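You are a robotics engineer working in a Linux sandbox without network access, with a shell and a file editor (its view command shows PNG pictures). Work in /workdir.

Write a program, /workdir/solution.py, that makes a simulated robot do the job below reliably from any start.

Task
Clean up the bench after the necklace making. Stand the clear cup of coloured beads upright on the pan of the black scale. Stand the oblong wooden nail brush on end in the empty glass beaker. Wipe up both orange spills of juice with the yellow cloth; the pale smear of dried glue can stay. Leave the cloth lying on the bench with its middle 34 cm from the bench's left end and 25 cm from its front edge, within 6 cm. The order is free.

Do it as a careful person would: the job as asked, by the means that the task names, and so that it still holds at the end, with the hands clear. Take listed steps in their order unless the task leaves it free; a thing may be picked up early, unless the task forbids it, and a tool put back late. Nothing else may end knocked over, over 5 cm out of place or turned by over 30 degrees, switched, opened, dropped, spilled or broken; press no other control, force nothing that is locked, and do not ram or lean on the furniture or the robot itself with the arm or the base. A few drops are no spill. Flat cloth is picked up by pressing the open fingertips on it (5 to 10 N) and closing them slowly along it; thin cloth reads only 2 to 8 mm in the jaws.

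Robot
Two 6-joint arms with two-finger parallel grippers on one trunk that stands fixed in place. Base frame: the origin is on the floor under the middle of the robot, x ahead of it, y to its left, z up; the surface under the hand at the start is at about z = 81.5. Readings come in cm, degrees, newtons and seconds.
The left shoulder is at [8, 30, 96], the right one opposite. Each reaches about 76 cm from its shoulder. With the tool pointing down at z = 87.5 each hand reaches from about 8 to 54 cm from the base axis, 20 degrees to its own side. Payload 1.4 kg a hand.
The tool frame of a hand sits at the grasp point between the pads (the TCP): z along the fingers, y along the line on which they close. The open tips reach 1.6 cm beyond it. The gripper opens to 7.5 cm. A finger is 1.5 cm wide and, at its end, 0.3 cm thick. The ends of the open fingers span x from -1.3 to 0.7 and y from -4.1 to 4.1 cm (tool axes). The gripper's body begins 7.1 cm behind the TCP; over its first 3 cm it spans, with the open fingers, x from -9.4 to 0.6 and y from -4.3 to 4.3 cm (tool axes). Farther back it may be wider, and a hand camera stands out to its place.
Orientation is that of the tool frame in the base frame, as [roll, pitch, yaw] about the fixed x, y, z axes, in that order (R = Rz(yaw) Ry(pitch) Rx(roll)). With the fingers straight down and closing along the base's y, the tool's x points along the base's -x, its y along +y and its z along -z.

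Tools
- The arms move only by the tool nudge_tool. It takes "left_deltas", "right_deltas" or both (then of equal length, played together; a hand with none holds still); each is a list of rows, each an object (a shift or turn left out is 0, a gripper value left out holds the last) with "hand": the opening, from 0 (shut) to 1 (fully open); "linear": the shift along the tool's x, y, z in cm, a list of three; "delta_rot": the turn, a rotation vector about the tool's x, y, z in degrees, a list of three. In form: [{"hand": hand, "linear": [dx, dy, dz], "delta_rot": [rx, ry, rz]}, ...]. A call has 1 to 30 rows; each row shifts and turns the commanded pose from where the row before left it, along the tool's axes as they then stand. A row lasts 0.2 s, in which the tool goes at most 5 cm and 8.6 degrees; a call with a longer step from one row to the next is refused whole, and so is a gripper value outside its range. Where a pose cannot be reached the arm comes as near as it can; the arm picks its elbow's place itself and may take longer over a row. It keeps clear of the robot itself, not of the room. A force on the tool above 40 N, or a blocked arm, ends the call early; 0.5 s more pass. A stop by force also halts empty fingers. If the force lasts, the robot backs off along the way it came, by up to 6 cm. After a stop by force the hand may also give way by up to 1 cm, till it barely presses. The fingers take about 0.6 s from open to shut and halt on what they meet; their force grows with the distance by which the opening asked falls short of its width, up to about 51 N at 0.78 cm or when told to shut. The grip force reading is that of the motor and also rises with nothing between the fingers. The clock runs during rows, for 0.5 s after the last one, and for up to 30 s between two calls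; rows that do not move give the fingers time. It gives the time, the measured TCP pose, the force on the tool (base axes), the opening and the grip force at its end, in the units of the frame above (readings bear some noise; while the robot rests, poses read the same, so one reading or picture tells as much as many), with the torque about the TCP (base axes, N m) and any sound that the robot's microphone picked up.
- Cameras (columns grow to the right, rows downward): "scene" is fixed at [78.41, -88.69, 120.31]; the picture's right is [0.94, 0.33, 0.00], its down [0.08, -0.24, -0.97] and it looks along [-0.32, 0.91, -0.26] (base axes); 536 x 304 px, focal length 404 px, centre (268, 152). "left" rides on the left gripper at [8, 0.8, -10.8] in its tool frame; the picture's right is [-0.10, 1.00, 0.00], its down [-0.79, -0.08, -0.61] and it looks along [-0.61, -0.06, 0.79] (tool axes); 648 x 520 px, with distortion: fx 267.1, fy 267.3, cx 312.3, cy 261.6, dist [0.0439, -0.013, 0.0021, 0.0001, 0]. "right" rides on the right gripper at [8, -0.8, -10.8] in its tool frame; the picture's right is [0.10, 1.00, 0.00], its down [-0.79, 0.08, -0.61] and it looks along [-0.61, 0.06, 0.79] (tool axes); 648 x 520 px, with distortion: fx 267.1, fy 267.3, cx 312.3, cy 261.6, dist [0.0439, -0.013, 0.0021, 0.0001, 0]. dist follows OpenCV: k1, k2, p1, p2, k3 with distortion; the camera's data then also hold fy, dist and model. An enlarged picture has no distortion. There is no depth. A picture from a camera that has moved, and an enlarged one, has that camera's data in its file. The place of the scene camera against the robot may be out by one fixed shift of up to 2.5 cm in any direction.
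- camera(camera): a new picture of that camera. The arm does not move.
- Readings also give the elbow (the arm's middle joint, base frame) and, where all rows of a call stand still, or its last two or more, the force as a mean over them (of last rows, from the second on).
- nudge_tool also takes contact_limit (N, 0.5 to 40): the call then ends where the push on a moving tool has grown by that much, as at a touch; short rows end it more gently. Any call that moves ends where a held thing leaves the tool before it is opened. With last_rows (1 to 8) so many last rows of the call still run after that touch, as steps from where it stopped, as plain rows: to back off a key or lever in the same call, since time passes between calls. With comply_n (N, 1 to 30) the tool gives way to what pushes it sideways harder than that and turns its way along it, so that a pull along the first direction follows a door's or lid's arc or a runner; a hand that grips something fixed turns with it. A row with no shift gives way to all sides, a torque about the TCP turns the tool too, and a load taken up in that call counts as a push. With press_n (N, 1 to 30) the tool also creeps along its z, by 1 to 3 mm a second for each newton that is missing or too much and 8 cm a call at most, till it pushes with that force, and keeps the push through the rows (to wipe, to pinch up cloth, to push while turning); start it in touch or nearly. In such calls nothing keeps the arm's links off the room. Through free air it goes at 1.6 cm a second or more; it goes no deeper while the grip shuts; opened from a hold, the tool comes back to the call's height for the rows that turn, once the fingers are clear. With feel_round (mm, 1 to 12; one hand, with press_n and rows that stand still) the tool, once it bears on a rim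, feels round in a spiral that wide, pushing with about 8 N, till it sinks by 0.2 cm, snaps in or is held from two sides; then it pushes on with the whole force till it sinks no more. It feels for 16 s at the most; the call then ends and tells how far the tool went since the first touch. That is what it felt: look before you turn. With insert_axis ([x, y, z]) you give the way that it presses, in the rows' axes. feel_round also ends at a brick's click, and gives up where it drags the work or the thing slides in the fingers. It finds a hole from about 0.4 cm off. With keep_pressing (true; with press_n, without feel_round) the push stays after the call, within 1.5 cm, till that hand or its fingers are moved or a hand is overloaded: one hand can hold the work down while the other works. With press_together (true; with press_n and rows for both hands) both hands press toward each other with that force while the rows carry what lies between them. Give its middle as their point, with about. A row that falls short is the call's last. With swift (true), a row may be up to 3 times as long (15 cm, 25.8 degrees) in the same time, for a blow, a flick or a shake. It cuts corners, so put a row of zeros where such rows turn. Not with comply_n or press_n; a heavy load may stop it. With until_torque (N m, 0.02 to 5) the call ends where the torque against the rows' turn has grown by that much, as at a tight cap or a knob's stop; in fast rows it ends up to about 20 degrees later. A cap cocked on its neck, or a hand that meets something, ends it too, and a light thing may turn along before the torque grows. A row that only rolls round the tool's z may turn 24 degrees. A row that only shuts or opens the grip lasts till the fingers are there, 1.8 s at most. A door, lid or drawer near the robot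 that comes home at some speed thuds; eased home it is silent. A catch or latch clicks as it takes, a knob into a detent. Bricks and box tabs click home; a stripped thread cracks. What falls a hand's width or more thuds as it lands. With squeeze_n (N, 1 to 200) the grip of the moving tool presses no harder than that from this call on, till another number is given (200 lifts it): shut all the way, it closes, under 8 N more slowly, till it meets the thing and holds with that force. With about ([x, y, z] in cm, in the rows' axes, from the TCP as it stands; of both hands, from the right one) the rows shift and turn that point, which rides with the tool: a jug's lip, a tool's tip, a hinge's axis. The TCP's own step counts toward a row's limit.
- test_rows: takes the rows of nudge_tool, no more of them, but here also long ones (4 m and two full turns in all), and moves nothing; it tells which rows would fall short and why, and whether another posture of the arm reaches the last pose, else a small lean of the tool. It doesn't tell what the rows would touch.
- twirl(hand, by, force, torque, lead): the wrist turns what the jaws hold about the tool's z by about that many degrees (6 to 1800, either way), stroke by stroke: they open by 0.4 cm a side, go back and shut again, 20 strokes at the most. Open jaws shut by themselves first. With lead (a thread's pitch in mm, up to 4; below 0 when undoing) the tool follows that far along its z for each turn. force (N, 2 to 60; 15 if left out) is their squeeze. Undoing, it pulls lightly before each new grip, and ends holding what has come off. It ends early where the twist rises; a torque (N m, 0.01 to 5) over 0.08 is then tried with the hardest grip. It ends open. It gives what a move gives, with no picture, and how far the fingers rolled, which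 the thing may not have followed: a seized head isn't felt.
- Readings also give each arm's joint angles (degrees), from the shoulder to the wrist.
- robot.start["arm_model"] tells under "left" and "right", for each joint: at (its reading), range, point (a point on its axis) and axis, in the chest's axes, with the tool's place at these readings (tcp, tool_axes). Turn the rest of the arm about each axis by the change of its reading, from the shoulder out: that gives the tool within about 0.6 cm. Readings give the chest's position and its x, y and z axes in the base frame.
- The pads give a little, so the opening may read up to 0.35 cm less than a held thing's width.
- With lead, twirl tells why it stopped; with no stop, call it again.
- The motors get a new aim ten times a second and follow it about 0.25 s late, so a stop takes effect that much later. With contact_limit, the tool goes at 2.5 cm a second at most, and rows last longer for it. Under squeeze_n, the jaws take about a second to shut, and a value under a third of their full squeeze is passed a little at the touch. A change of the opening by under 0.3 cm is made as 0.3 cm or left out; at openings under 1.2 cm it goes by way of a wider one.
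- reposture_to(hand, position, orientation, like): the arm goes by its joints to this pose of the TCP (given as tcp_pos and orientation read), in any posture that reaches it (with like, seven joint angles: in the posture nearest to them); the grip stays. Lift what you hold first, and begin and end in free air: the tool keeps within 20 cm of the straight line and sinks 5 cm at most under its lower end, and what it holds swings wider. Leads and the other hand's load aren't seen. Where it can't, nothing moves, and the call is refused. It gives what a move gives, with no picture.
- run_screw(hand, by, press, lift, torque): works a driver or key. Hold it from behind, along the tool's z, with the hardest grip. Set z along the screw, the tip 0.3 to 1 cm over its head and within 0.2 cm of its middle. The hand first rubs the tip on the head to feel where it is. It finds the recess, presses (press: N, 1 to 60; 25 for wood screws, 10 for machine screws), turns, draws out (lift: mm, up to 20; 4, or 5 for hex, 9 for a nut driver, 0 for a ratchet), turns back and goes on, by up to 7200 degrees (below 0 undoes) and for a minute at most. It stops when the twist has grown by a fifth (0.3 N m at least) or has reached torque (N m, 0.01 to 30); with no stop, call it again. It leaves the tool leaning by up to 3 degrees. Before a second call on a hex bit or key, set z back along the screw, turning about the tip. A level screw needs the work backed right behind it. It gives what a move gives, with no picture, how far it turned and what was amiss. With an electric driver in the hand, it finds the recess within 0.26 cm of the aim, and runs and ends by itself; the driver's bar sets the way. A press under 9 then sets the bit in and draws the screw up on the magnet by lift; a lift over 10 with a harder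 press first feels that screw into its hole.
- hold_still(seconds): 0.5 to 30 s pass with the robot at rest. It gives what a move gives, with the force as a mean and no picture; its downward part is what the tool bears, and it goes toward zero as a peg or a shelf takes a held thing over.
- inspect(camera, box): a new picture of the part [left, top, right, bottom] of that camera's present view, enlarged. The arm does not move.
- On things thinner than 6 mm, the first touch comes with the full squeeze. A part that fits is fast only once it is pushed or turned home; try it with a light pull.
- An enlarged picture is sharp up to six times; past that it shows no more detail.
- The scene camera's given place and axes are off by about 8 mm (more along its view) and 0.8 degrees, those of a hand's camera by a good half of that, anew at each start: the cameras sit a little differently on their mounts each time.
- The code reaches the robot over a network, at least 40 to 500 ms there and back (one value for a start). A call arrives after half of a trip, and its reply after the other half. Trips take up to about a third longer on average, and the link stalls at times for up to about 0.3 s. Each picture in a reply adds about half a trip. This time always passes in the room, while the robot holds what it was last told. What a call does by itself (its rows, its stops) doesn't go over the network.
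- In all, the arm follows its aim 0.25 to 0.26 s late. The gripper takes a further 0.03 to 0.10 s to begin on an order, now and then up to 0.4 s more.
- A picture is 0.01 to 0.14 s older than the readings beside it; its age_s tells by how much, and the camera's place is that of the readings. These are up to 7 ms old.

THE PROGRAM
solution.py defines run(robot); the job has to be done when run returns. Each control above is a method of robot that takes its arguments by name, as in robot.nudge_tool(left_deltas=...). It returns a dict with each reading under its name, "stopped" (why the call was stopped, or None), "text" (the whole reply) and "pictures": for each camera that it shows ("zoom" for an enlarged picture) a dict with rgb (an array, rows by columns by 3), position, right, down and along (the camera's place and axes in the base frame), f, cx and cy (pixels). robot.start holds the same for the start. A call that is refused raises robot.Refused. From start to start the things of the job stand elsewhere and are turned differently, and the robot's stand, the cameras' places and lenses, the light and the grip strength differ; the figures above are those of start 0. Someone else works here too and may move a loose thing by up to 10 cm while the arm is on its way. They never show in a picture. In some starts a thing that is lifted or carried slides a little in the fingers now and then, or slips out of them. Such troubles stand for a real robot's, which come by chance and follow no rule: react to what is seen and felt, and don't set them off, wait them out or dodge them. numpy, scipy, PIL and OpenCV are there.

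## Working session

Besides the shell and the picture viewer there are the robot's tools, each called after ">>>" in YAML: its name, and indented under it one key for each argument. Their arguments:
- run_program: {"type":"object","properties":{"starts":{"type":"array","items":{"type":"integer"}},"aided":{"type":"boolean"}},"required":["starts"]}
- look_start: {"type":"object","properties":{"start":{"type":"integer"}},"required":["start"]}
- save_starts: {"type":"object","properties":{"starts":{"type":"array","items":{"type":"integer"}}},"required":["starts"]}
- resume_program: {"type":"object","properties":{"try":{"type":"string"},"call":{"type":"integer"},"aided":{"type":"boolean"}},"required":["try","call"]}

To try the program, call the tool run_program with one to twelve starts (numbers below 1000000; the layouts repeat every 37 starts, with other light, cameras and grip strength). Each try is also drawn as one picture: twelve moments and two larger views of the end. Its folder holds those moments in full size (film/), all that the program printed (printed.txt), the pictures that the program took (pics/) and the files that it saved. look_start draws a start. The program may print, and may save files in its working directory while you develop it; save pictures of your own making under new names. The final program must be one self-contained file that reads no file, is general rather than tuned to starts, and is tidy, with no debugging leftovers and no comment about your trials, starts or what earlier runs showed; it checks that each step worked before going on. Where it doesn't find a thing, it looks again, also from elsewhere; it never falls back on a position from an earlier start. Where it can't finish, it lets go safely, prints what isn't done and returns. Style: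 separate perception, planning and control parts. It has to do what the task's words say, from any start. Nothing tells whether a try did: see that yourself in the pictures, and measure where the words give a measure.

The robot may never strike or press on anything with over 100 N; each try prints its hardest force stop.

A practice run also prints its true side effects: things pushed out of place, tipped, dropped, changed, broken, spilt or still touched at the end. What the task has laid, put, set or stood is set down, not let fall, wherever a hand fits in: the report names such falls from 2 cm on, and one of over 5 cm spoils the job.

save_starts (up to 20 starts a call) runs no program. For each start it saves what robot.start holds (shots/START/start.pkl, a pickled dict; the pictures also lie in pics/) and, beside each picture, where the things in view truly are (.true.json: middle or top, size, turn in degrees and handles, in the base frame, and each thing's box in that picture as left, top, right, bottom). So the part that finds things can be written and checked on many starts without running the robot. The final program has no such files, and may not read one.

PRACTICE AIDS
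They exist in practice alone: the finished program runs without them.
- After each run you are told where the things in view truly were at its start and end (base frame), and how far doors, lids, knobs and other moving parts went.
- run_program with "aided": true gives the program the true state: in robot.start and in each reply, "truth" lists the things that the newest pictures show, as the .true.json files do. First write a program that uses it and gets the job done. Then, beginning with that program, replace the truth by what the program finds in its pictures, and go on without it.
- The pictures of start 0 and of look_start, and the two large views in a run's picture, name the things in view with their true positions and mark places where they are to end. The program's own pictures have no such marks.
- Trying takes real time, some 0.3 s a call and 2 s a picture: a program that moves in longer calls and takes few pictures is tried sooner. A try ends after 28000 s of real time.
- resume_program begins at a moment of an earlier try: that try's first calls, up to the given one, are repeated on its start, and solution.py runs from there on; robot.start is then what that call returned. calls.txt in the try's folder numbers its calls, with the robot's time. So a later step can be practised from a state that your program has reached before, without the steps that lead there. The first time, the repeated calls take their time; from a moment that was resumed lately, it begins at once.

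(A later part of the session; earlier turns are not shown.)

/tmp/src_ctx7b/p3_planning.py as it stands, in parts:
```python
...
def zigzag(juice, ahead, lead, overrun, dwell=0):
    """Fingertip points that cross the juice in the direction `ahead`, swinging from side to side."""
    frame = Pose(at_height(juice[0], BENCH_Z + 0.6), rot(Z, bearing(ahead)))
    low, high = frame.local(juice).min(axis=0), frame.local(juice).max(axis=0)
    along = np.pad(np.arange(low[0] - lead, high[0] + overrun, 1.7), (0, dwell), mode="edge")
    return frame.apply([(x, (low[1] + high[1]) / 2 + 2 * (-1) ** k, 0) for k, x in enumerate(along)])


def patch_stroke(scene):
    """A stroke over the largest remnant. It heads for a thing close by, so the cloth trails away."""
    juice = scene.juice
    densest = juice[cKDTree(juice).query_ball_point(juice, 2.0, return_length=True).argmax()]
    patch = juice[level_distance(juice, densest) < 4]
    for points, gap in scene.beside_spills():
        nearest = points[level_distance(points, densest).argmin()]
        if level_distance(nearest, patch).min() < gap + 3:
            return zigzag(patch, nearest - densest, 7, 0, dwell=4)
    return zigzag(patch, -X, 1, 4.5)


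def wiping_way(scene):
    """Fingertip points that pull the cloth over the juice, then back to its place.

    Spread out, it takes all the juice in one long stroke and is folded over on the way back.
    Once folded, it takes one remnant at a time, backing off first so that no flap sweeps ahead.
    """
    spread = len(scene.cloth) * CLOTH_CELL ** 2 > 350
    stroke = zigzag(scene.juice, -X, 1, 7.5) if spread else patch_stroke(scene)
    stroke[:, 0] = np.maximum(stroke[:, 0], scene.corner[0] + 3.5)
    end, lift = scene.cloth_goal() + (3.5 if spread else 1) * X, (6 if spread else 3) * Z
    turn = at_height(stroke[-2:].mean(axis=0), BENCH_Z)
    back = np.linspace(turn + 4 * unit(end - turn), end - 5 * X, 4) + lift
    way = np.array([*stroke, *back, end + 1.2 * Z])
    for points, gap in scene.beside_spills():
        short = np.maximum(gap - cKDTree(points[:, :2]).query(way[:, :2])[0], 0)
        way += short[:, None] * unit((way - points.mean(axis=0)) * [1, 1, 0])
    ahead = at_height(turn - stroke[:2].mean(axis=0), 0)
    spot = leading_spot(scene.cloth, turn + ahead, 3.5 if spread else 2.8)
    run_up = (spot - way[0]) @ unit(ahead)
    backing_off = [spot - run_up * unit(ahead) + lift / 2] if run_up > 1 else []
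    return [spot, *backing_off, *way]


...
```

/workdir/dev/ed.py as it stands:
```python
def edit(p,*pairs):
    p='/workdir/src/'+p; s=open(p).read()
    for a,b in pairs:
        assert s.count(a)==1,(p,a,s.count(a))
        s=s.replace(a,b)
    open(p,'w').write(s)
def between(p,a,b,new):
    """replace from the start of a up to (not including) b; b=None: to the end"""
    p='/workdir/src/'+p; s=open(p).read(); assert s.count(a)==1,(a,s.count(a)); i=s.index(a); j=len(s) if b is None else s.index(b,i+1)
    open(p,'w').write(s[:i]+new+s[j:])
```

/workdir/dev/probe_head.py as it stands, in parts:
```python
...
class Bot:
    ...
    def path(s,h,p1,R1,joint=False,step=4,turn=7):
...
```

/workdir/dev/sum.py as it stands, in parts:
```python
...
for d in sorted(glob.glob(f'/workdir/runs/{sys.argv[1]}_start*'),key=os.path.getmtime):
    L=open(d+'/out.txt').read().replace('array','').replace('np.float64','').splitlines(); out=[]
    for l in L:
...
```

View /workdir/view/a.png

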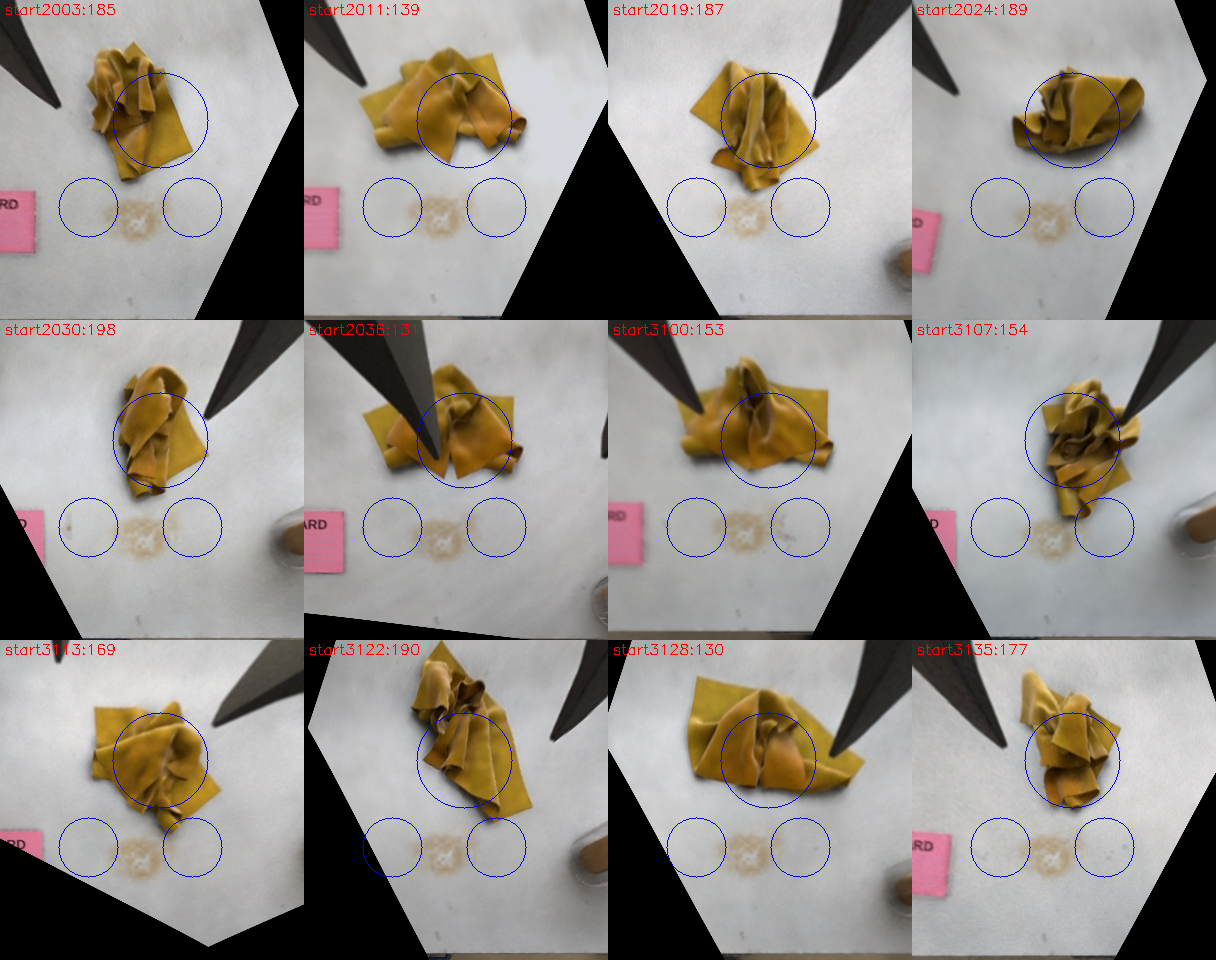

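```bash
cd /workdir && python3 - <<'EOF'
import sys; sys.path.insert(0,'dev')
from ed import *
edit('p3_planning.py',('''def patch_stroke(scene):''','''def long_stroke(scene):
    """A stroke over all the juice. It swings out a little further, since the cloth lags behind."""
    stroke = zigzag(scene.juice, -X, 1, 7.5)
    return stroke + np.clip((stroke.mean(axis=0) - scene.cloth.mean(axis=0)) @ Y, -1.5, 1.5) * Y


def patch_stroke(scene):'''),
('''    stroke = zigzag(scene.juice, -X, 1, 7.5) if spread else patch_stroke(scene)
''','''    stroke = long_stroke(scene) if spread else patch_stroke(scene)
'''))
EOF
grep -n "def beside_spills" -A10 src/p3_planning.py; dev/build.sh dev
```

```text
91:    def beside_spills(self):
92-        """The things that the cloth could push along: their points, and the fingers' gap to them."""
93-        things = [(self.beaker, BEAKER_RADIUS + 3.5), (self.card, 5.0)]
94-        return [(np.atleast_2d(points), gap) for points, gap in things if points is not None]
95-
96-    def cloth_goal(self):
97-        return self.corner + [CLOTH_FROM_FRONT, -CLOTH_FROM_LEFT, 0]
98-
99-    def cup_is_on_pan(self):
100-        if self.scale is None or self.cup is None:
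101-            return False
2114 solution.py
```

>>> run_program:
  starts: [4001,4008,4012,4017,4023,4029,5105,5111,5116,5124,5131,5139]

```text
start 4001: the program ran to its end; ended at 265 s after 144 calls; force stops 0; side effects: none; picture: runs/029_start4001/film.png
truly, at the start (base frame, cm): bead cup middle [42.9, -19.4, 85.8], turned -107.0 degrees; kitchen scale pan top [61.8, -23.0, 83.3], turned -90.0 degrees; nail brush middle [42.0, 33.5, 83.2], turned 98.0 degrees; lab beaker middle [32.7, -14.8, 86.2], turned 4.0 degrees; cleaning cloth middle [56.2, 5.8, 81.6], its own corners [[43.9, 18.4, 81.6], [43.5, -5.5, 81.7], [67.7, -6.2, 81.6], [68.1, 17.7, 81.6]], 100% lying open; long workbench top [56.0, -45.0, 81.5], turned -90.0 degrees; index card middle [32.0, 27.0, 81.6], turned -90.0 degrees; kitchen scale tare button middle [51.4, -28.5, 83.4], slid to -0.0 (shut 0.0, open 0.2); rubber stamp middle [53.0, 30.0, 85.4], turned -90.0 degrees; plywood offcut middle [52.0, -34.0, 81.8], turned -40.0 degrees; kitchen scale middle [60.0, -23.0, 82.4], turned -90.0 degrees; ink pad middle [70.0, 26.0, 82.3], turned -90.0 degrees; battery charger middle [66.0, -45.0, 82.9], turned -90.0 degrees; battery tester middle [57.0, -60.0, 82.9], turned -98.0 degrees; test key middle [59.2, -60.3, 84.4], slid to -0.0 (shut 0.0, open 0.2); plywood offcut middle [73.0, -12.0, 81.8], turned -110.0 degrees
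truly, at the end (base frame, cm): bead cup middle [59.7, -23.1, 87.6], turned -142.0 degrees; kitchen scale pan top [61.8, -23.0, 83.3], turned -90.0 degrees; lab beaker middle [32.8, -14.8, 86.2], turned 4.0 degrees; cleaning cloth middle [45.0, 7.5, 82.4], its own corners [[41.3, 10.3, 82.2], [39.1, 7.2, 82.2], [48.5, -0.1, 81.6], [46.4, 18.5, 81.6]], 28% lying open; long workbench top [56.0, -45.0, 81.5], turned -90.0 degrees; index card middle [32.0, 27.0, 81.6], turned -90.0 degrees; plywood offcut middle [52.0, -34.0, 81.8], turned -40.0 degrees; battery tester middle [57.0, -60.0, 82.9], turned -98.0 degrees; rubber stamp middle [53.0, 30.0, 85.4], turned -90.0 degrees; test key middle [59.2, -60.3, 84.4], slid to -0.0 (shut 0.0, open 0.2); kitchen scale tare button middle [51.4, -28.5, 83.4], slid to -0.0 (shut 0.0, open 0.2); rechargeable battery middle [56.0, -70.2, 82.6], turned 0.0 degrees
truly, parts that move: kitchen scale tare button slides from 0 (shut) to 2 (open) mm: -0 at the start, -0 to -0 on the way, -0 at the end; test key slides from 0 (shut) to 2 (open) mm: -0 at the start, -0 to -0 on the way, -0 at the end; left spring contact slides from 0 (shut) to 4 (open) mm: -0 at the start, -0 to -0 on the way, -0 at the end; right spring contact slides from 0 (shut) to 4 (open) mm: -0 at the start, -0 to -0 on the way, -0 at the end; charger switch turns from -12 (shut) to 12 (open) degrees: -12 at the start, -12 to -12 on the way, -12 at the end; tester spring contact slides from 0 (shut) to 4 (open) mm: -0 at the start, -0 to -0 on the way, -0 at the end; tools drawer slides from 0 (shut) to 350 (open) mm: 0 at the start, 0 to 0 on the way, 0 at the end

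start 4008: the program ran to its end; ended at 391 s after 181 calls; force stops 0; side effects: none; picture: runs/029_start4008/film.png
truly, at the start (base frame, cm): bead cup middle [38.0, -26.0, 85.8], turned -148.0 degrees; kitchen scale pan top [61.8, -23.0, 83.3], turned -90.0 degrees; nail brush middle [42.6, 31.5, 83.2], turned 96.0 degrees; lab beaker middle [27.3, -16.8, 86.2], turned -170.0 degrees; cleaning cloth middle [56.2, 5.8, 81.6], its own corners [[43.9, 18.4, 81.6], [43.5, -5.5, 81.7], [67.7, -6.2, 81.6], [68.1, 17.7, 81.6]], 100% lying open; long workbench top [56.0, -45.0, 81.5], turned -90.0 degrees; kitchen scale tare button middle [51.4, -28.5, 83.4], slid to -0.0 (shut 0.0, open 0.2); plywood offcut middle [52.0, -34.0, 81.8], turned -40.0 degrees; index card middle [32.0, 27.0, 81.6], turned -90.0 degrees; kitchen scale middle [60.0, -23.0, 82.4], turned -90.0 degrees; rubber stamp middle [53.0, 30.0, 85.4], turned -90.0 degrees; right spring contact middle [61.1, -46.8, 84.1], slid to -0.0 (shut 0.0, open 0.4); battery charger middle [66.0, -45.0, 82.9], turned -90.0 degrees; ink pad middle [70.0, 26.0, 82.3], turned -90.0 degrees; plywood offcut middle [73.0, -12.0, 81.8], turned -110.0 degrees; controller board middle [71.0, -56.0, 82.0], turned -70.0 degrees
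truly, at the end (base frame, cm): bead cup middle [59.7, -22.5, 87.6], turned -169.0 degrees; kitchen scale pan top [61.8, -23.0, 83.3], turned -90.0 degrees; nail brush middle [27.1, -16.4, 86.6], turned -67.0 degrees; lab beaker middle [27.3, -16.8, 86.2], turned -170.0 degrees; cleaning cloth middle [45.8, 5.5, 82.3], its own corners [[41.0, 4.2, 81.6], [45.7, 1.4, 83.7], [52.6, -1.5, 82.7], [39.6, 15.8, 81.6]], 28% lying open; index card middle [32.0, 27.0, 81.6], turned -90.0 degrees; plywood offcut middle [52.0, -34.0, 81.8], turned -40.0 degrees; kitchen scale tare button middle [51.4, -28.5, 83.4], slid to -0.0 (shut 0.0, open 0.2); battery tester middle [57.0, -60.0, 82.9], turned -98.0 degrees; rubber stamp middle [53.0, 30.0, 85.4], turned -90.0 degrees; test key middle [59.2, -60.3, 84.4], slid to -0.0 (shut 0.0, open 0.2); rechargeable battery middle [56.0, -70.2, 82.6], turned 0.0 degrees
truly, parts that move: kitchen scale tare button slides from 0 (shut) to 2 (open) mm: -0 at the start, -0 to -0 on the way, -0 at the end; right spring contact slides from 0 (shut) to 4 (open) mm: -0 at the start, -0 to -0 on the way, -0 at the end; test key slides from 0 (shut) to 2 (open) mm: -0 at the start, -0 to -0 on the way, -0 at the end; tester spring contact slides from 0 (shut) to 4 (open) mm: -0 at the start, -0 to -0 on the way, -0 at the end; left spring contact slides from 0 (shut) to 4 (open) mm: -0 at the start, -0 to -0 on the way, -0 at the end; charger switch turns from -12 (shut) to 12 (open) degrees: -12 at the start, -12 to -12 on the way, -12 at the end

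start 4012: the program ran to its end; ended at 295 s after 151 calls; force stops 0; side effects: none; picture: runs/029_start4012/film.png
truly, at the start (base frame, cm): bead cup middle [36.9, -25.5, 85.8], turned 73.0 degrees; kitchen scale pan top [61.8, -23.0, 83.3], turned -90.0 degrees; nail brush middle [44.9, 28.1, 83.2], turned 68.0 degrees; lab beaker middle [39.5, -13.7, 86.2], turned 72.0 degrees; cleaning cloth middle [56.2, 5.8, 81.6], its own corners [[43.9, 18.4, 81.6], [43.5, -5.5, 81.7], [67.7, -6.2, 81.6], [68.1, 17.7, 81.6]], 100% lying open; long workbench top [56.0, -45.0, 81.5], turned -90.0 degrees; kitchen scale tare button middle [51.4, -28.5, 83.4], slid to -0.0 (shut 0.0, open 0.2); plywood offcut middle [52.0, -34.0, 81.8], turned -40.0 degrees; index card middle [32.0, 27.0, 81.6], turned -90.0 degrees; kitchen scale middle [60.0, -23.0, 82.4], turned -90.0 degrees; rubber stamp middle [53.0, 30.0, 85.4], turned -90.0 degrees; right spring contact middle [61.1, -46.8, 84.1], slid to -0.0 (shut 0.0, open 0.4); battery charger middle [66.0, -45.0, 82.9], turned -90.0 degrees; charger switch middle [69.5, -47.7, 84.6], turned to -12.0 degrees (shut -12.0, open 12.0); ink pad middle [70.0, 26.0, 82.3], turned -90.0 degrees; plywood offcut middle [73.0, -12.0, 81.8], turned -110.0 degrees
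truly, at the end (base frame, cm): bead cup middle [61.1, -22.6, 87.6], turned 53.0 degrees; kitchen scale pan top [61.8, -23.0, 83.3], turned -90.0 degrees; nail brush middle [39.8, -14.1, 86.6], turned 123.0 degrees; lab beaker middle [39.5, -13.7, 86.2], turned 72.0 degrees; cleaning cloth middle [45.2, 7.9, 82.2], its own corners [[40.6, 11.8, 81.6], [40.0, 3.4, 82.2], [47.7, -1.2, 81.6], [49.7, 17.3, 81.6]], 29% lying open; long workbench top [56.0, -45.0, 81.5], turned -90.0 degrees; tester spring contact middle [52.1, -59.3, 84.1], slid to -0.0 (shut 0.0, open 0.4); plywood offcut middle [52.0, -34.0, 81.8], turned -40.0 degrees; kitchen scale tare button middle [51.4, -28.5, 83.4], slid to -0.0 (shut 0.0, open 0.2); battery tester middle [57.0, -60.0, 82.9], turned -98.0 degrees; test key middle [59.2, -60.3, 84.4], slid to -0.0 (shut 0.0, open 0.2); rubber stamp middle [53.0, 30.0, 85.4], turned -90.0 degrees; rechargeable battery middle [56.0, -70.2, 82.6], turned 0.0 degrees
truly, parts that move: kitchen scale tare button slides from 0 (shut) to 2 (open) mm: -0 at the start, -0 to -0 on the way, -0 at the end; right spring contact slides from 0 (shut) to 4 (open) mm: -0 at the start, -0 to -0 on the way, -0 at the end; charger switch turns from -12 (shut) to 12 (open) degrees: -12 at the start, -12 to -12 on the way, -12 at the end; test key slides from 0 (shut) to 2 (open) mm: -0 at the start, -0 to -0 on the way, -0 at the end; left spring contact slides from 0 (shut) to 4 (open) mm: -0 at the start, -0 to -0 on the way, -0 at the end; tester spring contact slides from 0 (shut) to 4 (open) mm: -0 at the start, -0 to -0 on the way, -0 at the end; tools drawer slides from 0 (shut) to 350 (open) mm: 0 at the start, 0 to 0 on the way, 0 at the end

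start 4017: the simulator could not run this start; take another

start 4023: the program ran to its end; ended at 289 s after 153 calls; force stops 0; side effects: none; picture: runs/029_start4023/film.png
truly, at the start (base frame, cm): bead cup middle [36.2, -23.3, 85.8], turned 164.0 degrees; kitchen scale pan top [61.8, -23.0, 83.3], turned -90.0 degrees; nail brush middle [45.9, 26.6, 83.2], turned -54.0 degrees; lab beaker middle [27.4, -12.0, 86.2], turned 129.0 degrees; cleaning cloth middle [56.2, 5.8, 81.6], its own corners [[43.9, 18.4, 81.6], [43.5, -5.5, 81.7], [67.7, -6.2, 81.6], [68.1, 17.7, 81.6]], 100% lying open; long workbench top [56.0, -45.0, 81.5], turned -90.0 degrees; kitchen scale tare button middle [51.4, -28.5, 83.4], slid to -0.0 (shut 0.0, open 0.2); plywood offcut middle [52.0, -34.0, 81.8], turned -40.0 degrees; index card middle [32.0, 27.0, 81.6], turned -90.0 degrees; kitchen scale middle [60.0, -23.0, 82.4], turned -90.0 degrees; rubber stamp middle [53.0, 30.0, 85.4], turned -90.0 degrees; right spring contact middle [61.1, -46.8, 84.1], slid to -0.0 (shut 0.0, open 0.4); battery charger middle [66.0, -45.0, 82.9], turned -90.0 degrees; ink pad middle [70.0, 26.0, 82.3], turned -90.0 degrees; plywood offcut middle [73.0, -12.0, 81.8], turned -110.0 degrees; battery tester middle [57.0, -60.0, 82.9], turned -98.0 degrees
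truly, at the end (base frame, cm): bead cup middle [60.9, -22.3, 87.6], turned 133.0 degrees; kitchen scale pan top [61.8, -23.0, 83.3], turned -90.0 degrees; nail brush middle [27.2, -11.5, 86.6], turned 111.0 degrees; lab beaker middle [27.4, -12.0, 86.2], turned 129.0 degrees; cleaning cloth middle [45.0, 7.6, 82.3], its own corners [[41.1, 9.7, 82.7], [39.5, 3.7, 82.6], [48.7, 0.8, 81.6], [44.9, 18.8, 81.6]], 26% lying open; index card middle [32.0, 27.0, 81.6], turned -90.0 degrees; plywood offcut middle [52.0, -34.0, 81.8], turned -40.0 degrees; battery tester middle [57.0, -60.0, 82.9], turned -98.0 degrees; rubber stamp middle [53.0, 30.0, 85.4], turned -90.0 degrees; kitchen scale tare button middle [51.4, -28.5, 83.4], slid to -0.0 (shut 0.0, open 0.2); test key middle [59.2, -60.3, 84.4], slid to -0.0 (shut 0.0, open 0.2); rechargeable battery middle [56.0, -70.2, 82.6], turned 0.0 degrees
truly, parts that move: kitchen scale tare button slides from 0 (shut) to 2 (open) mm: -0 at the start, -0 to -0 on the way, -0 at the end; right spring contact slides from 0 (shut) to 4 (open) mm: -0 at the start, -0 to -0 on the way, -0 at the end; test key slides from 0 (shut) to 2 (open) mm: -0 at the start, -0 to -0 on the way, -0 at the end; left spring contact slides from 0 (shut) to 4 (open) mm: -0 at the start, -0 to -0 on the way, -0 at the end; charger switch turns from -12 (shut) to 12 (open) degrees: -12 at the start, -12 to -12 on the way, -12 at the end; tester spring contact slides from 0 (shut) to 4 (open) mm: -0 at the start, -0 to -0 on the way, -0 at the end

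start 4029: the program ran to its end; ended at 540 s after 295 calls; force stops 0; side effects: none; picture: runs/029_start4029/film.png
truly, at the start (base frame, cm): bead cup middle [41.4, -17.1, 85.8], turned 20.0 degrees; kitchen scale pan top [61.8, -23.0, 83.3], turned -90.0 degrees; nail brush middle [46.8, 30.0, 83.2], turned -70.0 degrees; lab beaker middle [24.0, -19.4, 86.2], turned -82.0 degrees; cleaning cloth middle [56.2, 5.8, 81.6], its own corners [[43.9, 18.4, 81.6], [43.5, -5.5, 81.7], [67.7, -6.2, 81.6], [68.1, 17.7, 81.6]], 100% lying open; long workbench top [56.0, -45.0, 81.5], turned -90.0 degrees; index card middle [32.0, 27.0, 81.6], turned -90.0 degrees; kitchen scale tare button middle [51.4, -28.5, 83.4], slid to -0.0 (shut 0.0, open 0.2); rubber stamp middle [53.0, 30.0, 85.4], turned -90.0 degrees; plywood offcut middle [52.0, -34.0, 81.8], turned -40.0 degrees; kitchen scale middle [60.0, -23.0, 82.4], turned -90.0 degrees; ink pad middle [70.0, 26.0, 82.3], turned -90.0 degrees; battery charger middle [66.0, -45.0, 82.9], turned -90.0 degrees; charger switch middle [69.5, -47.7, 84.6], turned to -12.0 degrees (shut -12.0, open 12.0); battery tester middle [57.0, -60.0, 82.9], turned -98.0 degrees; test key middle [59.2, -60.3, 84.4], slid to -0.0 (shut 0.0, open 0.2)
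truly, at the end (base frame, cm): bead cup middle [59.7, -23.2, 87.6], turned -20.0 degrees; kitchen scale pan top [61.8, -23.0, 83.3], turned -90.0 degrees; nail brush middle [24.3, -19.4, 86.6], turned 103.0 degrees; lab beaker middle [24.3, -19.3, 86.2], turned -82.0 degrees; cleaning cloth middle [45.0, 7.9, 82.3], its own corners [[41.1, 10.2, 81.6], [39.9, 2.5, 82.2], [48.9, -0.8, 81.6], [43.4, 20.7, 81.6]], 32% lying open; long workbench top [56.0, -45.0, 81.5], turned -90.0 degrees; index card middle [32.0, 27.0, 81.6], turned -90.0 degrees; plywood offcut middle [52.0, -34.0, 81.8], turned -40.0 degrees; battery tester middle [57.0, -60.0, 82.9], turned -98.0 degrees; kitchen scale tare button middle [51.4, -28.5, 83.4], slid to -0.0 (shut 0.0, open 0.2); rubber stamp middle [53.0, 30.0, 85.4], turned -90.0 degrees; test key middle [59.2, -60.3, 84.4], slid to -0.0 (shut 0.0, open 0.2); rechargeable battery middle [56.0, -70.2, 82.6], turned 0.0 degrees
truly, parts that move: kitchen scale tare button slides from 0 (shut) to 2 (open) mm: -0 at the start, -0 to -0 on the way, -0 at the end; charger switch turns from -12 (shut) to 12 (open) degrees: -12 at the start, -12 to -12 on the way, -12 at the end; test key slides from 0 (shut) to 2 (open) mm: -0 at the start, -0 to -0 on the way, -0 at the end; tester spring contact slides from 0 (shut) to 4 (open) mm: -0 at the start, -0 to -0 on the way, -0 at the end; left spring contact slides from 0 (shut) to 4 (open) mm: -0 at the start, -0 to -0 on the way, -0 at the end; right spring contact slides from 0 (shut) to 4 (open) mm: -0 at the start, -0 to -0 on the way, -0 at the end; tools drawer slides from 0 (shut) to 350 (open) mm: 0 at the start, 0 to 0 on the way, 0 at the end

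start 5105: the program ran to its end; ended at 453 s after 197 calls; force stops 0; side effects: none; picture: runs/029_start5105/film.png
truly, at the start (base frame, cm): bead cup middle [40.5, -41.3, 85.8], turned -88.0 degrees; kitchen scale pan top [61.8, -38.0, 83.3], turned -90.0 degrees; nail brush middle [44.6, 19.9, 83.2], turned 94.0 degrees; lab beaker middle [33.0, -24.6, 86.2], turned 29.0 degrees; cleaning cloth middle [56.2, -9.2, 81.6], its own corners [[43.9, 3.4, 81.6], [43.5, -20.5, 81.7], [67.7, -21.2, 81.6], [68.1, 2.7, 81.6]], 100% lying open; long workbench top [56.0, -60.0, 81.5], turned -90.0 degrees; kitchen scale tare button middle [51.4, -43.5, 83.4], slid to -0.0 (shut 0.0, open 0.2); rubber stamp middle [53.0, 15.0, 85.4], turned -90.0 degrees; index card middle [32.0, 12.0, 81.6], turned -90.0 degrees; kitchen scale middle [60.0, -38.0, 82.4], turned -90.0 degrees; plywood offcut middle [52.0, -49.0, 81.8], turned -40.0 degrees; plywood offcut middle [73.0, -27.0, 81.8], turned -110.0 degrees; ink pad middle [70.0, 11.0, 82.3], turned -90.0 degrees; left spring contact middle [61.1, -58.2, 84.1], slid to -0.0 (shut 0.0, open 0.4); battery charger middle [66.0, -60.0, 82.9], turned -90.0 degrees; charger switch middle [69.5, -62.7, 84.6], turned to -12.0 degrees (shut -12.0, open 12.0)
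truly, at the end (base frame, cm): bead cup middle [60.9, -37.9, 87.6], turned -109.0 degrees; kitchen scale pan top [61.8, -38.0, 83.3], turned -90.0 degrees; nail brush middle [33.4, -24.1, 86.6], turned 175.0 degrees; lab beaker middle [33.2, -24.6, 86.2], turned 31.0 degrees; cleaning cloth middle [46.9, -10.0, 82.4], its own corners [[41.1, -8.1, 82.7], [38.9, -9.8, 82.2], [44.0, -17.8, 81.6], [48.2, -4.4, 81.6]], 24% lying open; long workbench top [56.0, -60.0, 81.5], turned -90.0 degrees; kitchen scale tare button middle [51.4, -43.5, 83.4], slid to -0.0 (shut 0.0, open 0.2); plywood offcut middle [52.0, -49.0, 81.8], turned -40.0 degrees
truly, parts that move: kitchen scale tare button slides from 0 (shut) to 2 (open) mm: -0 at the start, -0 to -0 on the way, -0 at the end; left spring contact slides from 0 (shut) to 4 (open) mm: -0 at the start, -0 to -0 on the way, -0 at the end; charger switch turns from -12 (shut) to 12 (open) degrees: -12 at the start, -12 to -12 on the way, -12 at the end; right spring contact slides from 0 (shut) to 4 (open) mm: -0 at the start, -0 to -0 on the way, -0 at the end; tester spring contact slides from 0 (shut) to 4 (open) mm: -0 at the start, -0 to -0 on the way, -0 at the end; test key slides from 0 (shut) to 2 (open) mm: -0 at the start, -0 to -0 on the way, -0 at the end

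start 5111: the program ran to its end; ended at 275 s after 151 calls; force stops 0; side effects: none; picture: runs/029_start5111/film.png
truly, at the start (base frame, cm): bead cup middle [42.9, -19.4, 85.8], turned -107.0 degrees; kitchen scale pan top [61.8, -23.0, 83.3], turned -90.0 degrees; nail brush middle [42.0, 33.5, 83.2], turned 98.0 degrees; lab beaker middle [32.7, -14.8, 86.2], turned 4.0 degrees; cleaning cloth middle [56.2, 5.8, 81.6], its own corners [[43.9, 18.4, 81.6], [43.5, -5.5, 81.7], [67.7, -6.2, 81.6], [68.1, 17.7, 81.6]], 100% lying open; long workbench top [56.0, -45.0, 81.5], turned -90.0 degrees; index card middle [32.0, 27.0, 81.6], turned -90.0 degrees; kitchen scale tare button middle [51.4, -28.5, 83.4], slid to -0.0 (shut 0.0, open 0.2); rubber stamp middle [53.0, 30.0, 85.4], turned -90.0 degrees; plywood offcut middle [52.0, -34.0, 81.8], turned -40.0 degrees; kitchen scale middle [60.0, -23.0, 82.4], turned -90.0 degrees; ink pad middle [70.0, 26.0, 82.3], turned -90.0 degrees; battery charger middle [66.0, -45.0, 82.9], turned -90.0 degrees; charger switch middle [69.5, -47.7, 84.6], turned to -12.0 degrees (shut -12.0, open 12.0); battery tester middle [57.0, -60.0, 82.9], turned -98.0 degrees; test key middle [59.2, -60.3, 84.4], slid to -0.0 (shut 0.0, open 0.2)
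truly, at the end (base frame, cm): bead cup middle [60.8, -23.2, 87.6], turned -134.0 degrees; kitchen scale pan top [61.8, -23.0, 83.3], turned -90.0 degrees; nail brush middle [33.4, -14.9, 86.5], turned -56.0 degrees; lab beaker middle [32.8, -14.8, 86.2], turned 4.0 degrees; cleaning cloth middle [45.1, 7.9, 82.4], its own corners [[39.8, 9.4, 81.6], [40.0, 3.4, 84.0], [50.5, 1.2, 81.6], [46.9, 18.3, 81.6]], 29% lying open; long workbench top [56.0, -45.0, 81.5], turned -90.0 degrees; index card middle [32.0, 27.0, 81.6], turned -90.0 degrees; plywood offcut middle [52.0, -34.0, 81.8], turned -40.0 degrees; battery tester middle [57.0, -60.0, 82.9], turned -98.0 degrees; rubber stamp middle [53.0, 30.0, 85.4], turned -90.0 degrees; test key middle [59.2, -60.3, 84.4], slid to -0.0 (shut 0.0, open 0.2); kitchen scale tare button middle [51.4, -28.5, 83.4], slid to -0.0 (shut 0.0, open 0.2); rechargeable battery middle [56.0, -70.2, 82.6], turned 0.0 degrees
truly, parts that move: kitchen scale tare button slides from 0 (shut) to 2 (open) mm: -0 at the start, -0 to -0 on the way, -0 at the end; charger switch turns from -12 (shut) to 12 (open) degrees: -12 at the start, -12 to -12 on the way, -12 at the end; test key slides from 0 (shut) to 2 (open) mm: -0 at the start, -0 to -0 on the way, -0 at the end; right spring contact slides from 0 (shut) to 4 (open) mm: -0 at the start, -0 to -0 on the way, -0 at the end; left spring contact slides from 0 (shut) to 4 (open) mm: -0 at the start, -0 to -0 on the way, -0 at the end; tester spring contact slides from 0 (shut) to 4 (open) mm: -0 at the start, -0 to -0 on the way, -0 at the end

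start 5116: the program ran to its end; ended at 456 s after 257 calls; force stops 0; side effects: none; picture: runs/029_start5116/film.png
truly, at the start (base frame, cm): bead cup middle [36.0, -39.2, 85.8], turned -159.0 degrees; kitchen scale pan top [61.8, -38.0, 83.3], turned -90.0 degrees; nail brush middle [43.7, 8.1, 83.2], turned -40.0 degrees; lab beaker middle [23.6, -21.3, 86.2], turned -75.0 degrees; cleaning cloth middle [56.2, -9.2, 81.6], its own corners [[43.9, 3.4, 81.6], [43.5, -20.5, 81.7], [67.7, -21.2, 81.6], [68.1, 2.7, 81.6]], 100% lying open; long workbench top [56.0, -60.0, 81.5], turned -90.0 degrees; kitchen scale tare button middle [51.4, -43.5, 83.4], slid to -0.0 (shut 0.0, open 0.2); rubber stamp middle [53.0, 15.0, 85.4], turned -90.0 degrees; index card middle [32.0, 12.0, 81.6], turned -90.0 degrees; kitchen scale middle [60.0, -38.0, 82.4], turned -90.0 degrees; plywood offcut middle [52.0, -49.0, 81.8], turned -40.0 degrees; plywood offcut middle [73.0, -27.0, 81.8], turned -110.0 degrees; ink pad middle [70.0, 11.0, 82.3], turned -90.0 degrees; left spring contact middle [61.1, -58.2, 84.1], slid to -0.0 (shut 0.0, open 0.4); right spring contact middle [61.1, -61.8, 84.1], slid to -0.0 (shut 0.0, open 0.4); tools drawer middle [36.2, -7.0, 55.4], slid to 0.0 (shut 0.0, open 35.0)
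truly, at the end (base frame, cm): bead cup middle [61.1, -37.6, 87.6], turned 178.0 degrees; kitchen scale pan top [61.8, -38.0, 83.3], turned -90.0 degrees; lab beaker middle [23.4, -21.3, 86.2], turned -76.0 degrees; cleaning cloth middle [42.2, -9.4, 82.5], its own corners [[39.7, -5.8, 82.7], [34.7, -7.8, 82.0], [40.4, -16.2, 81.6], [46.9, -2.2, 81.6]], 23% lying open; long workbench top [56.0, -60.0, 81.5], turned -90.0 degrees; kitchen scale tare button middle [51.4, -43.5, 83.4], slid to -0.0 (shut 0.0, open 0.2); plywood offcut middle [52.0, -49.0, 81.8], turned -40.0 degrees
truly, parts that move: kitchen scale tare button slides from 0 (shut) to 2 (open) mm: -0 at the start, -0 to -0 on the way, -0 at the end; left spring contact slides from 0 (shut) to 4 (open) mm: -0 at the start, -0 to -0 on the way, -0 at the end; right spring contact slides from 0 (shut) to 4 (open) mm: -0 at the start, -0 to -0 on the way, -0 at the end; tools drawer slides from 0 (shut) to 350 (open) mm: 0 at the start, 0 to 0 on the way, 0 at the end; charger switch turns from -12 (shut) to 12 (open) degrees: -12 at the start, -12 to -12 on the way, -12 at the end; tester spring contact slides from 0 (shut) to 4 (open) mm: -0 at the start, -0 to -0 on the way, -0 at the end; test key slides from 0 (shut) to 2 (open) mm: -0 at the start, -0 to -0 on the way, -0 at the end

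start 5124: the program ran to its end; ended at 1194 s after 741 calls; force stops 0; side effects: none; picture: runs/029_start5124/film.png
truly, at the start (base frame, cm): bead cup middle [42.5, -35.2, 85.8], turned -109.0 degrees; kitchen scale pan top [61.8, -33.0, 83.3], turned -90.0 degrees; nail brush middle [48.2, 14.9, 83.2], turned 88.0 degrees; lab beaker middle [38.9, -22.0, 86.2], turned 29.0 degrees; cleaning cloth middle [56.2, -4.2, 81.6], its own corners [[43.9, 8.4, 81.6], [43.5, -15.5, 81.7], [67.7, -16.2, 81.6], [68.1, 7.7, 81.6]], 100% lying open; index card middle [32.0, 17.0, 81.6], turned -90.0 degrees; rubber stamp middle [53.0, 20.0, 85.4], turned -90.0 degrees; plywood offcut middle [52.0, -44.0, 81.8], turned -40.0 degrees; kitchen scale tare button middle [51.4, -38.5, 83.4], slid to -0.0 (shut 0.0, open 0.2); ink pad middle [70.0, 16.0, 82.3], turned -90.0 degrees; rechargeable battery middle [56.0, -80.2, 82.6], turned 0.0 degrees; battery tray middle [56.0, -84.0, 82.4], turned -90.0 degrees; rechargeable battery middle [56.0, -84.2, 82.6], turned 0.0 degrees; battery charger middle [66.0, -55.0, 82.9], turned -90.0 degrees; kitchen scale middle [60.0, -33.0, 82.4], turned -90.0 degrees; rechargeable battery middle [56.0, -88.2, 82.6], turned 0.0 degrees
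truly, at the end (base frame, cm): bead cup middle [60.5, -32.9, 87.6], turned -115.0 degrees; kitchen scale pan top [61.8, -33.0, 83.3], turned -90.0 degrees; nail brush middle [35.1, 3.3, 83.3], turned 74.0 degrees; lab beaker middle [38.9, -22.0, 86.2], turned 29.0 degrees; cleaning cloth middle [43.7, -2.5, 82.1], its own corners [[37.7, 5.5, 81.8], [33.8, -13.9, 81.6], [55.6, -12.6, 81.6], [52.3, 11.0, 81.6]], 79% lying open; long workbench top [56.0, -55.0, 81.5], turned -90.0 degrees; plywood offcut middle [52.0, -44.0, 81.8], turned -40.0 degrees; kitchen scale tare button middle [51.4, -38.5, 83.4], slid to -0.0 (shut 0.0, open 0.2); index card middle [32.0, 17.0, 81.6], turned -90.0 degrees
truly, parts that move: kitchen scale tare button slides from 0 (shut) to 2 (open) mm: -0 at the start, -0 to -0 on the way, -0 at the end; left spring contact slides from 0 (shut) to 4 (open) mm: -0 at the start, -0 to -0 on the way, -0 at the end; right spring contact slides from 0 (shut) to 4 (open) mm: -0 at the start, -0 to -0 on the way, -0 at the end; charger switch turns from -12 (shut) to 12 (open) degrees: -12 at the start, -12 to -12 on the way, -12 at the end; tester spring contact slides from 0 (shut) to 4 (open) mm: -0 at the start, -0 to -0 on the way, -0 at the end; test key slides from 0 (shut) to 2 (open) mm: -0 at the start, -0 to -0 on the way, -0 at the end; end window handle turns from 0 (shut) to 110 (open) degrees: -0 at the start, -0 to -0 on the way, -0 at the end

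start 5131: the program ran to its end; ended at 278 s after 146 calls; force stops 0; side effects: none; picture: runs/029_start5131/film.png
truly, at the start (base frame, cm): bead cup middle [37.0, -9.5, 85.8], turned 144.0 degrees; kitchen scale pan top [61.8, -23.0, 83.3], turned -90.0 degrees; nail brush middle [46.0, 25.8, 83.2], turned -125.0 degrees; lab beaker middle [26.1, -13.2, 86.2], turned -99.0 degrees; cleaning cloth middle [56.2, 5.8, 81.6], its own corners [[43.9, 18.4, 81.6], [43.5, -5.5, 81.7], [67.7, -6.2, 81.6], [68.1, 17.7, 81.6]], 100% lying open; long workbench top [56.0, -45.0, 81.5], turned -90.0 degrees; index card middle [32.0, 27.0, 81.6], turned -90.0 degrees; kitchen scale tare button middle [51.4, -28.5, 83.4], slid to -0.0 (shut 0.0, open 0.2); rubber stamp middle [53.0, 30.0, 85.4], turned -90.0 degrees; plywood offcut middle [52.0, -34.0, 81.8], turned -40.0 degrees; kitchen scale middle [60.0, -23.0, 82.4], turned -90.0 degrees; ink pad middle [70.0, 26.0, 82.3], turned -90.0 degrees; battery charger middle [66.0, -45.0, 82.9], turned -90.0 degrees; battery tester middle [57.0, -60.0, 82.9], turned -98.0 degrees; test key middle [59.2, -60.3, 84.4], slid to -0.0 (shut 0.0, open 0.2); plywood offcut middle [73.0, -12.0, 81.8], turned -110.0 degrees
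truly, at the end (base frame, cm): bead cup middle [60.8, -22.5, 87.6], turned 98.0 degrees; kitchen scale pan top [61.8, -23.0, 83.3], turned -90.0 degrees; lab beaker middle [26.2, -13.2, 86.2], turned -99.0 degrees; cleaning cloth middle [45.7, 6.0, 82.4], its own corners [[42.3, 9.9, 81.6], [39.9, 7.3, 81.6], [41.4, -5.9, 81.6], [54.6, 12.5, 81.6]], 39% lying open; long workbench top [56.0, -45.0, 81.5], turned -90.0 degrees; index card middle [32.0, 27.0, 81.6], turned -90.0 degrees; plywood offcut middle [52.0, -34.0, 81.8], turned -40.0 degrees; battery tester middle [57.0, -60.0, 82.9], turned -98.0 degrees; kitchen scale tare button middle [51.4, -28.5, 83.4], slid to -0.0 (shut 0.0, open 0.2); rubber stamp middle [53.0, 30.0, 85.4], turned -90.0 degrees; test key middle [59.2, -60.3, 84.4], slid to -0.0 (shut 0.0, open 0.2); rechargeable battery middle [56.0, -70.2, 82.6], turned 0.0 degrees
truly, parts that move: kitchen scale tare button slides from 0 (shut) to 2 (open) mm: -0 at the start, -0 to -0 on the way, -0 at the end; test key slides from 0 (shut) to 2 (open) mm: -0 at the start, -0 to -0 on the way, -0 at the end; left spring contact slides from 0 (shut) to 4 (open) mm: -0 at the start, -0 to -0 on the way, -0 at the end; tester spring contact slides from 0 (shut) to 4 (open) mm: -0 at the start, -0 to -0 on the way, -0 at the end; right spring contact slides from 0 (shut) to 4 (open) mm: -0 at the start, -0 to -0 on the way, -0 at the end; charger switch turns from -12 (shut) to 12 (open) degrees: -12 at the start, -12 to -12 on the way, -12 at the end; tools drawer slides from 0 (shut) to 350 (open) mm: 0 at the start, 0 to 0 on the way, 0 at the end

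start 5139: the program ran to its end; ended at 276 s after 149 calls; force stops 0; side effects: none; picture: runs/029_start5139/film.png
truly, at the start (base frame, cm): bead cup middle [41.4, -17.1, 85.8], turned 20.0 degrees; kitchen scale pan top [61.8, -23.0, 83.3], turned -90.0 degrees; nail brush middle [46.8, 30.0, 83.2], turned -70.0 degrees; lab beaker middle [24.0, -19.4, 86.2], turned -82.0 degrees; cleaning cloth middle [56.2, 5.8, 81.6], its own corners [[43.9, 18.4, 81.6], [43.5, -5.5, 81.7], [67.7, -6.2, 81.6], [68.1, 17.7, 81.6]], 100% lying open; index card middle [32.0, 27.0, 81.6], turned -90.0 degrees; kitchen scale tare button middle [51.4, -28.5, 83.4], slid to -0.0 (shut 0.0, open 0.2); rubber stamp middle [53.0, 30.0, 85.4], turned -90.0 degrees; plywood offcut middle [52.0, -34.0, 81.8], turned -40.0 degrees; kitchen scale middle [60.0, -23.0, 82.4], turned -90.0 degrees; ink pad middle [70.0, 26.0, 82.3], turned -90.0 degrees; battery tester middle [57.0, -60.0, 82.9], turned -98.0 degrees; test key middle [59.2, -60.3, 84.4], slid to -0.0 (shut 0.0, open 0.2); plywood offcut middle [73.0, -12.0, 81.8], turned -110.0 degrees; controller board middle [71.0, -56.0, 82.0], turned -70.0 degrees
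truly, at the end (base frame, cm): bead cup middle [59.8, -22.5, 87.6], turned -14.0 degrees; kitchen scale pan top [61.8, -23.0, 83.3], turned -90.0 degrees; lab beaker middle [24.0, -19.4, 86.2], turned -82.0 degrees; cleaning cloth middle [44.8, 5.8, 82.3], its own corners [[40.9, 9.9, 81.8], [39.3, 3.3, 81.7], [46.0, -2.6, 81.6], [49.7, 13.6, 81.6]], 27% lying open; index card middle [32.0, 27.0, 81.6], turned -90.0 degrees; plywood offcut middle [52.0, -34.0, 81.8], turned -40.0 degrees; battery tester middle [57.0, -60.0, 82.9], turned -98.0 degrees; kitchen scale tare button middle [51.4, -28.5, 83.4], slid to -0.0 (shut 0.0, open 0.2); rubber stamp middle [53.0, 30.0, 85.4], turned -90.0 degrees; test key middle [59.2, -60.3, 84.4], slid to -0.0 (shut 0.0, open 0.2); rechargeable battery middle [56.0, -70.2, 82.6], turned 0.0 degrees
truly, parts that move: kitchen scale tare button slides from 0 (shut) to 2 (open) mm: -0 at the start, -0 to -0 on the way, -0 at the end; test key slides from 0 (shut) to 2 (open) mm: -0 at the start, -0 to -0 on the way, -0 at the end; left spring contact slides from 0 (shut) to 4 (open) mm: -0 at the start, -0 to -0 on the way, -0 at the end; right spring contact slides from 0 (shut) to 4 (open) mm: -0 at the start, -0 to -0 on the way, -0 at the end; charger switch turns from -12 (shut) to 12 (open) degrees: -12 at the start, -12 to -12 on the way, -12 at the end; tester spring contact slides from 0 (shut) to 4 (open) mm: -0 at the start, -0 to -0 on the way, -0 at the end
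```

```bash
cd /workdir
python3 dev/sum.py 029 | cut -c1-260
```

```text
029_start5131 cg 0.49 18.7; bg 3.5 47.1; rim 0.98; J 43.06 A558; pinch 0.21; J 0.25 A201; END 278s real 612 cpu 19
029_start5111 cg 0.51 18.0; bg 3.51 45.4; rim 0.99; J 43.09 A553; pinch 0.43; J 0.02 A164; END 275s real 621 cpu 20
029_start5139 cg 0.46 18.8; bg 3.5 49.5; rim 0.64; J 43.13 A562; pinch 0.23; J 0.0 A160; END 276s real 623 cpu 20
029_start4023 cg 0.42 16.5; 
   !62 Planning anew: the brush has moved.
     bg 3.51 53.1; rim 1.0; J 42.98 A579; pinch 0.63; J 0.27 A154; END 289s real 611 cpu 24
029_start4001 cg 0.47 18.1; bg 3.5 46.6; rim 1.0; J 42.68 A555; pinch 0.22; J 0.09 A160; END 265s real 634 cpu 21
029_start4012 cg 0.48 20.0; bg 3.52 46.5; rim 0.66; J 43.18 A538; pinch 0.2; J 0.0 A159; END 295s real 679 cpu 20
029_start4029 cg 0.46 18.4; bg 3.5 49.9; 
   !70 beaker not seen 1
   !70 Looking again: the beaker is out of sight.
     bg 3.5 46.8; 
   !133 beaker not seen 1
   !133 Looking again: the beaker is out of sight.
     bg 3.5 46.7; rim 0.14; rim 0.25; rim 0.59; J 43.6 A570; pinch 0.44; J 0.0 A170; END 540s real 930 cpu 45
029_start5116 cg 0.48 19.7; bg 3.52 49.6; TURN; bg 3.5 46.4; rim 0.28; rim 0.28; 
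   !90 beaker not seen 1
   !90 Looking again: the beaker is out of sight.
     bg 3.49 49.8; rim 0.51; J 43.92 A560; pinch 0.47; J 4.46 A154; pinch 0.32; J 0.02 A128; END 456s real 1381 cpu 34
029_start4008 cg 0.43 19.2; bg 3.5 48.6; rim 1.0; J 42.61 A561; pinch 0.22; J 0.99 A178; pinch 0.31; J 0.0 A164; pinch 0.36; J 0.0 A153; END 391s real 1328 cpu 23
029_start5105 cg 0.46 17.2; bg 3.5 51.5; rim 0.75; J 43.54 A560; pinch 0.29; J 1.42 A175; pinch 0.42; J 0.14 A150; pinch 0.59; J 0.0 A146; END 453s real 1752 cpu 23
029_start5124 cg 0.48 17.0; bg 3.54 50.8; TURN; bg 3.5 50.8; 
   !79 Looking again: the beaker is out of this hand's reach.
   !122 Looking again: no way to take the brush.
     bg 3.5 51.6; 
   !170 beaker not seen 1
   !170 Looking again: the beaker is out of sight.
   !172 Looking again: the right arm stopped: stopped in row 30 right hand: the held thing left the tool; the commande
   !214 brush not seen 1
   !214 Looking again: the brush is out of sight.
   !258 brush not seen 1
   !258 Looking again: the brush is out of sight.
   !293 Looking again: no way to take the brush.
   !331 brush not seen 1
   !331 Looking again: the brush is out of sight.
   !375 brush not seen 1
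   !375 Looking again: the brush is out of sight.
     J 34.65 A548; 
   !415 Looking again: no arm can pull the cloth that way.
   !451 Looking again: no arm can pull the cloth that way.
   !485 Looking again: no arm can pull the cloth that way.
   !517 Looking again: no arm can pull the cloth that way.
   !551 Looking again: no arm can pull the cloth that way.
   !585 Looking again: no arm can pull the cloth that way.
   !617 Looking again: no arm can pull the cloth that way.
   !651 Looking again: no arm can pull the cloth that way.
     pinch 0.2; J 30.76 A419; 
   !741 Not done: the brush is not in the beaker.
   !741 Not done: the juice is not wiped up.
     END 1194s real 1980 cpu 147
```

```bash
cd /workdir && awk -F'[][ ]' '$2>=50 && $2<=300' runs/029_start5124/out.txt | sed 's/array//g; s/np.float64//g; s/  */ /g' | grep -v " cup \| scale \| cloth " | cut -c1-210; grep camera runs/029_start5124/calls.txt | awk '($1>60 && $1<82)||($1>150 && $1<176) {printf "%s,", $1}'
```

```text
[56 98s] brush [48.66 15.87 83.2 ] 1
[59 102s] brush [48.7 15.87 83.2 ] 1
[61 106s] brush grip 3.54 50.8
[68 125s] brush [ 30.03 -10.02 83.2 ] 1
[68 125s] turned [ 30.03 -10.02 83.2 ]
[73 139s] brush [29.19 -9.82 83.2 ] 1
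[75 141s] brush [29.07 -9.7 83.2 ] 1
[77 146s] brush grip 3.5 50.8
[79 148s] held brush 3.5 (([ 2.99, -0.02, 1.33]), ([ 0.04, -1.39, 0.13]))
[79 148s] Looking again: the beaker is out of this hand's reach.
[122 214s] beaker [ 72.48 -64.77 90.73] 16
[122 214s] survey: in beaker False brush (([29.96, -9.99, 83.2 ]), ([-0.4 , 0.92, 0. ]), ([0., 0., 1.])) stamp [53.4 20.4 81.5] card [32.28 17.46 81.5 ]
[122 214s] Looking again: no way to take the brush.
[156 263s] beaker [ 69.88 -55.79 91.02] 16
[156 263s] survey: in beaker False brush (([28.99, -9.63, 83.2 ]), ([-0.39, 0.92, 0. ]), ([0., 0., 1.])) stamp [53.3 20.3 81.5] card [32.28 17.46 81.5 ]
[160 275s] brush [29.1 -9.57 83.2 ] 1
[162 278s] brush [29.12 -9.61 83.2 ] 1
[164 282s] brush grip 3.5 51.6
[166 284s] held brush 3.5 (([ 3.04, -0.03, 1.4 ]), ([-0.01, -1.54, -0.12]))
[170 300s] held brush 3.5 (([3.04, 0. , 1.68]), ([-0.05, -2.64, 0.37]))
[170 300s] beaker not seen 1
[170 300s] Looking again: the beaker is out of sight.
[172 316s] Looking again: the right arm stopped: stopped in row 30 (right hand): the held thing left the tool; the commanded pose is now the measured one.
[210 370s] beaker [ 60.38 -52.78 91.04] 16
[210 370s] survey: in beaker False brush (([36.87, 2.7 , 83.2 ]), ([0.11, 0.99, 0. ]), ([ 0.99, -0.11, 0. ])) stamp [53.5 20.5 81.5] card [32.28 17.46 81.5 ]
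[214 386s] brush not seen 1
[214 386s] Looking again: the brush is out of sight.
[251 440s] beaker [ 70.05 -55.76 90.96] 16
[251 440s] survey: in beaker False brush (([36.39, 2.95, 83.2 ]), ([0.12, 0.99, 0. ]), ([ 0.99, -0.12, 0. ])) stamp [53.4 20.4 81.5] card [32.28 17.46 81.5 ]
[255 452s] brush [36.45 3.11 83.2 ] 1
[258 457s] brush not seen 1
[258 457s] Looking again: the brush is out of sight.
[293 506s] beaker [ 68.93 -59.88 91.13] 16
[293 506s] survey: in beaker False brush (([36.68, 3.31, 83.2 ]), ([0.14, 0.99, 0. ]), ([ 0.99, -0.14, 0. ])) stamp [53.6 20.3 81.5] card [32.28 17.46 81.5 ]
[293 506s] Looking again: no way to take the brush.
68,73,75,79,151,153,155,160,162,166,170,
```

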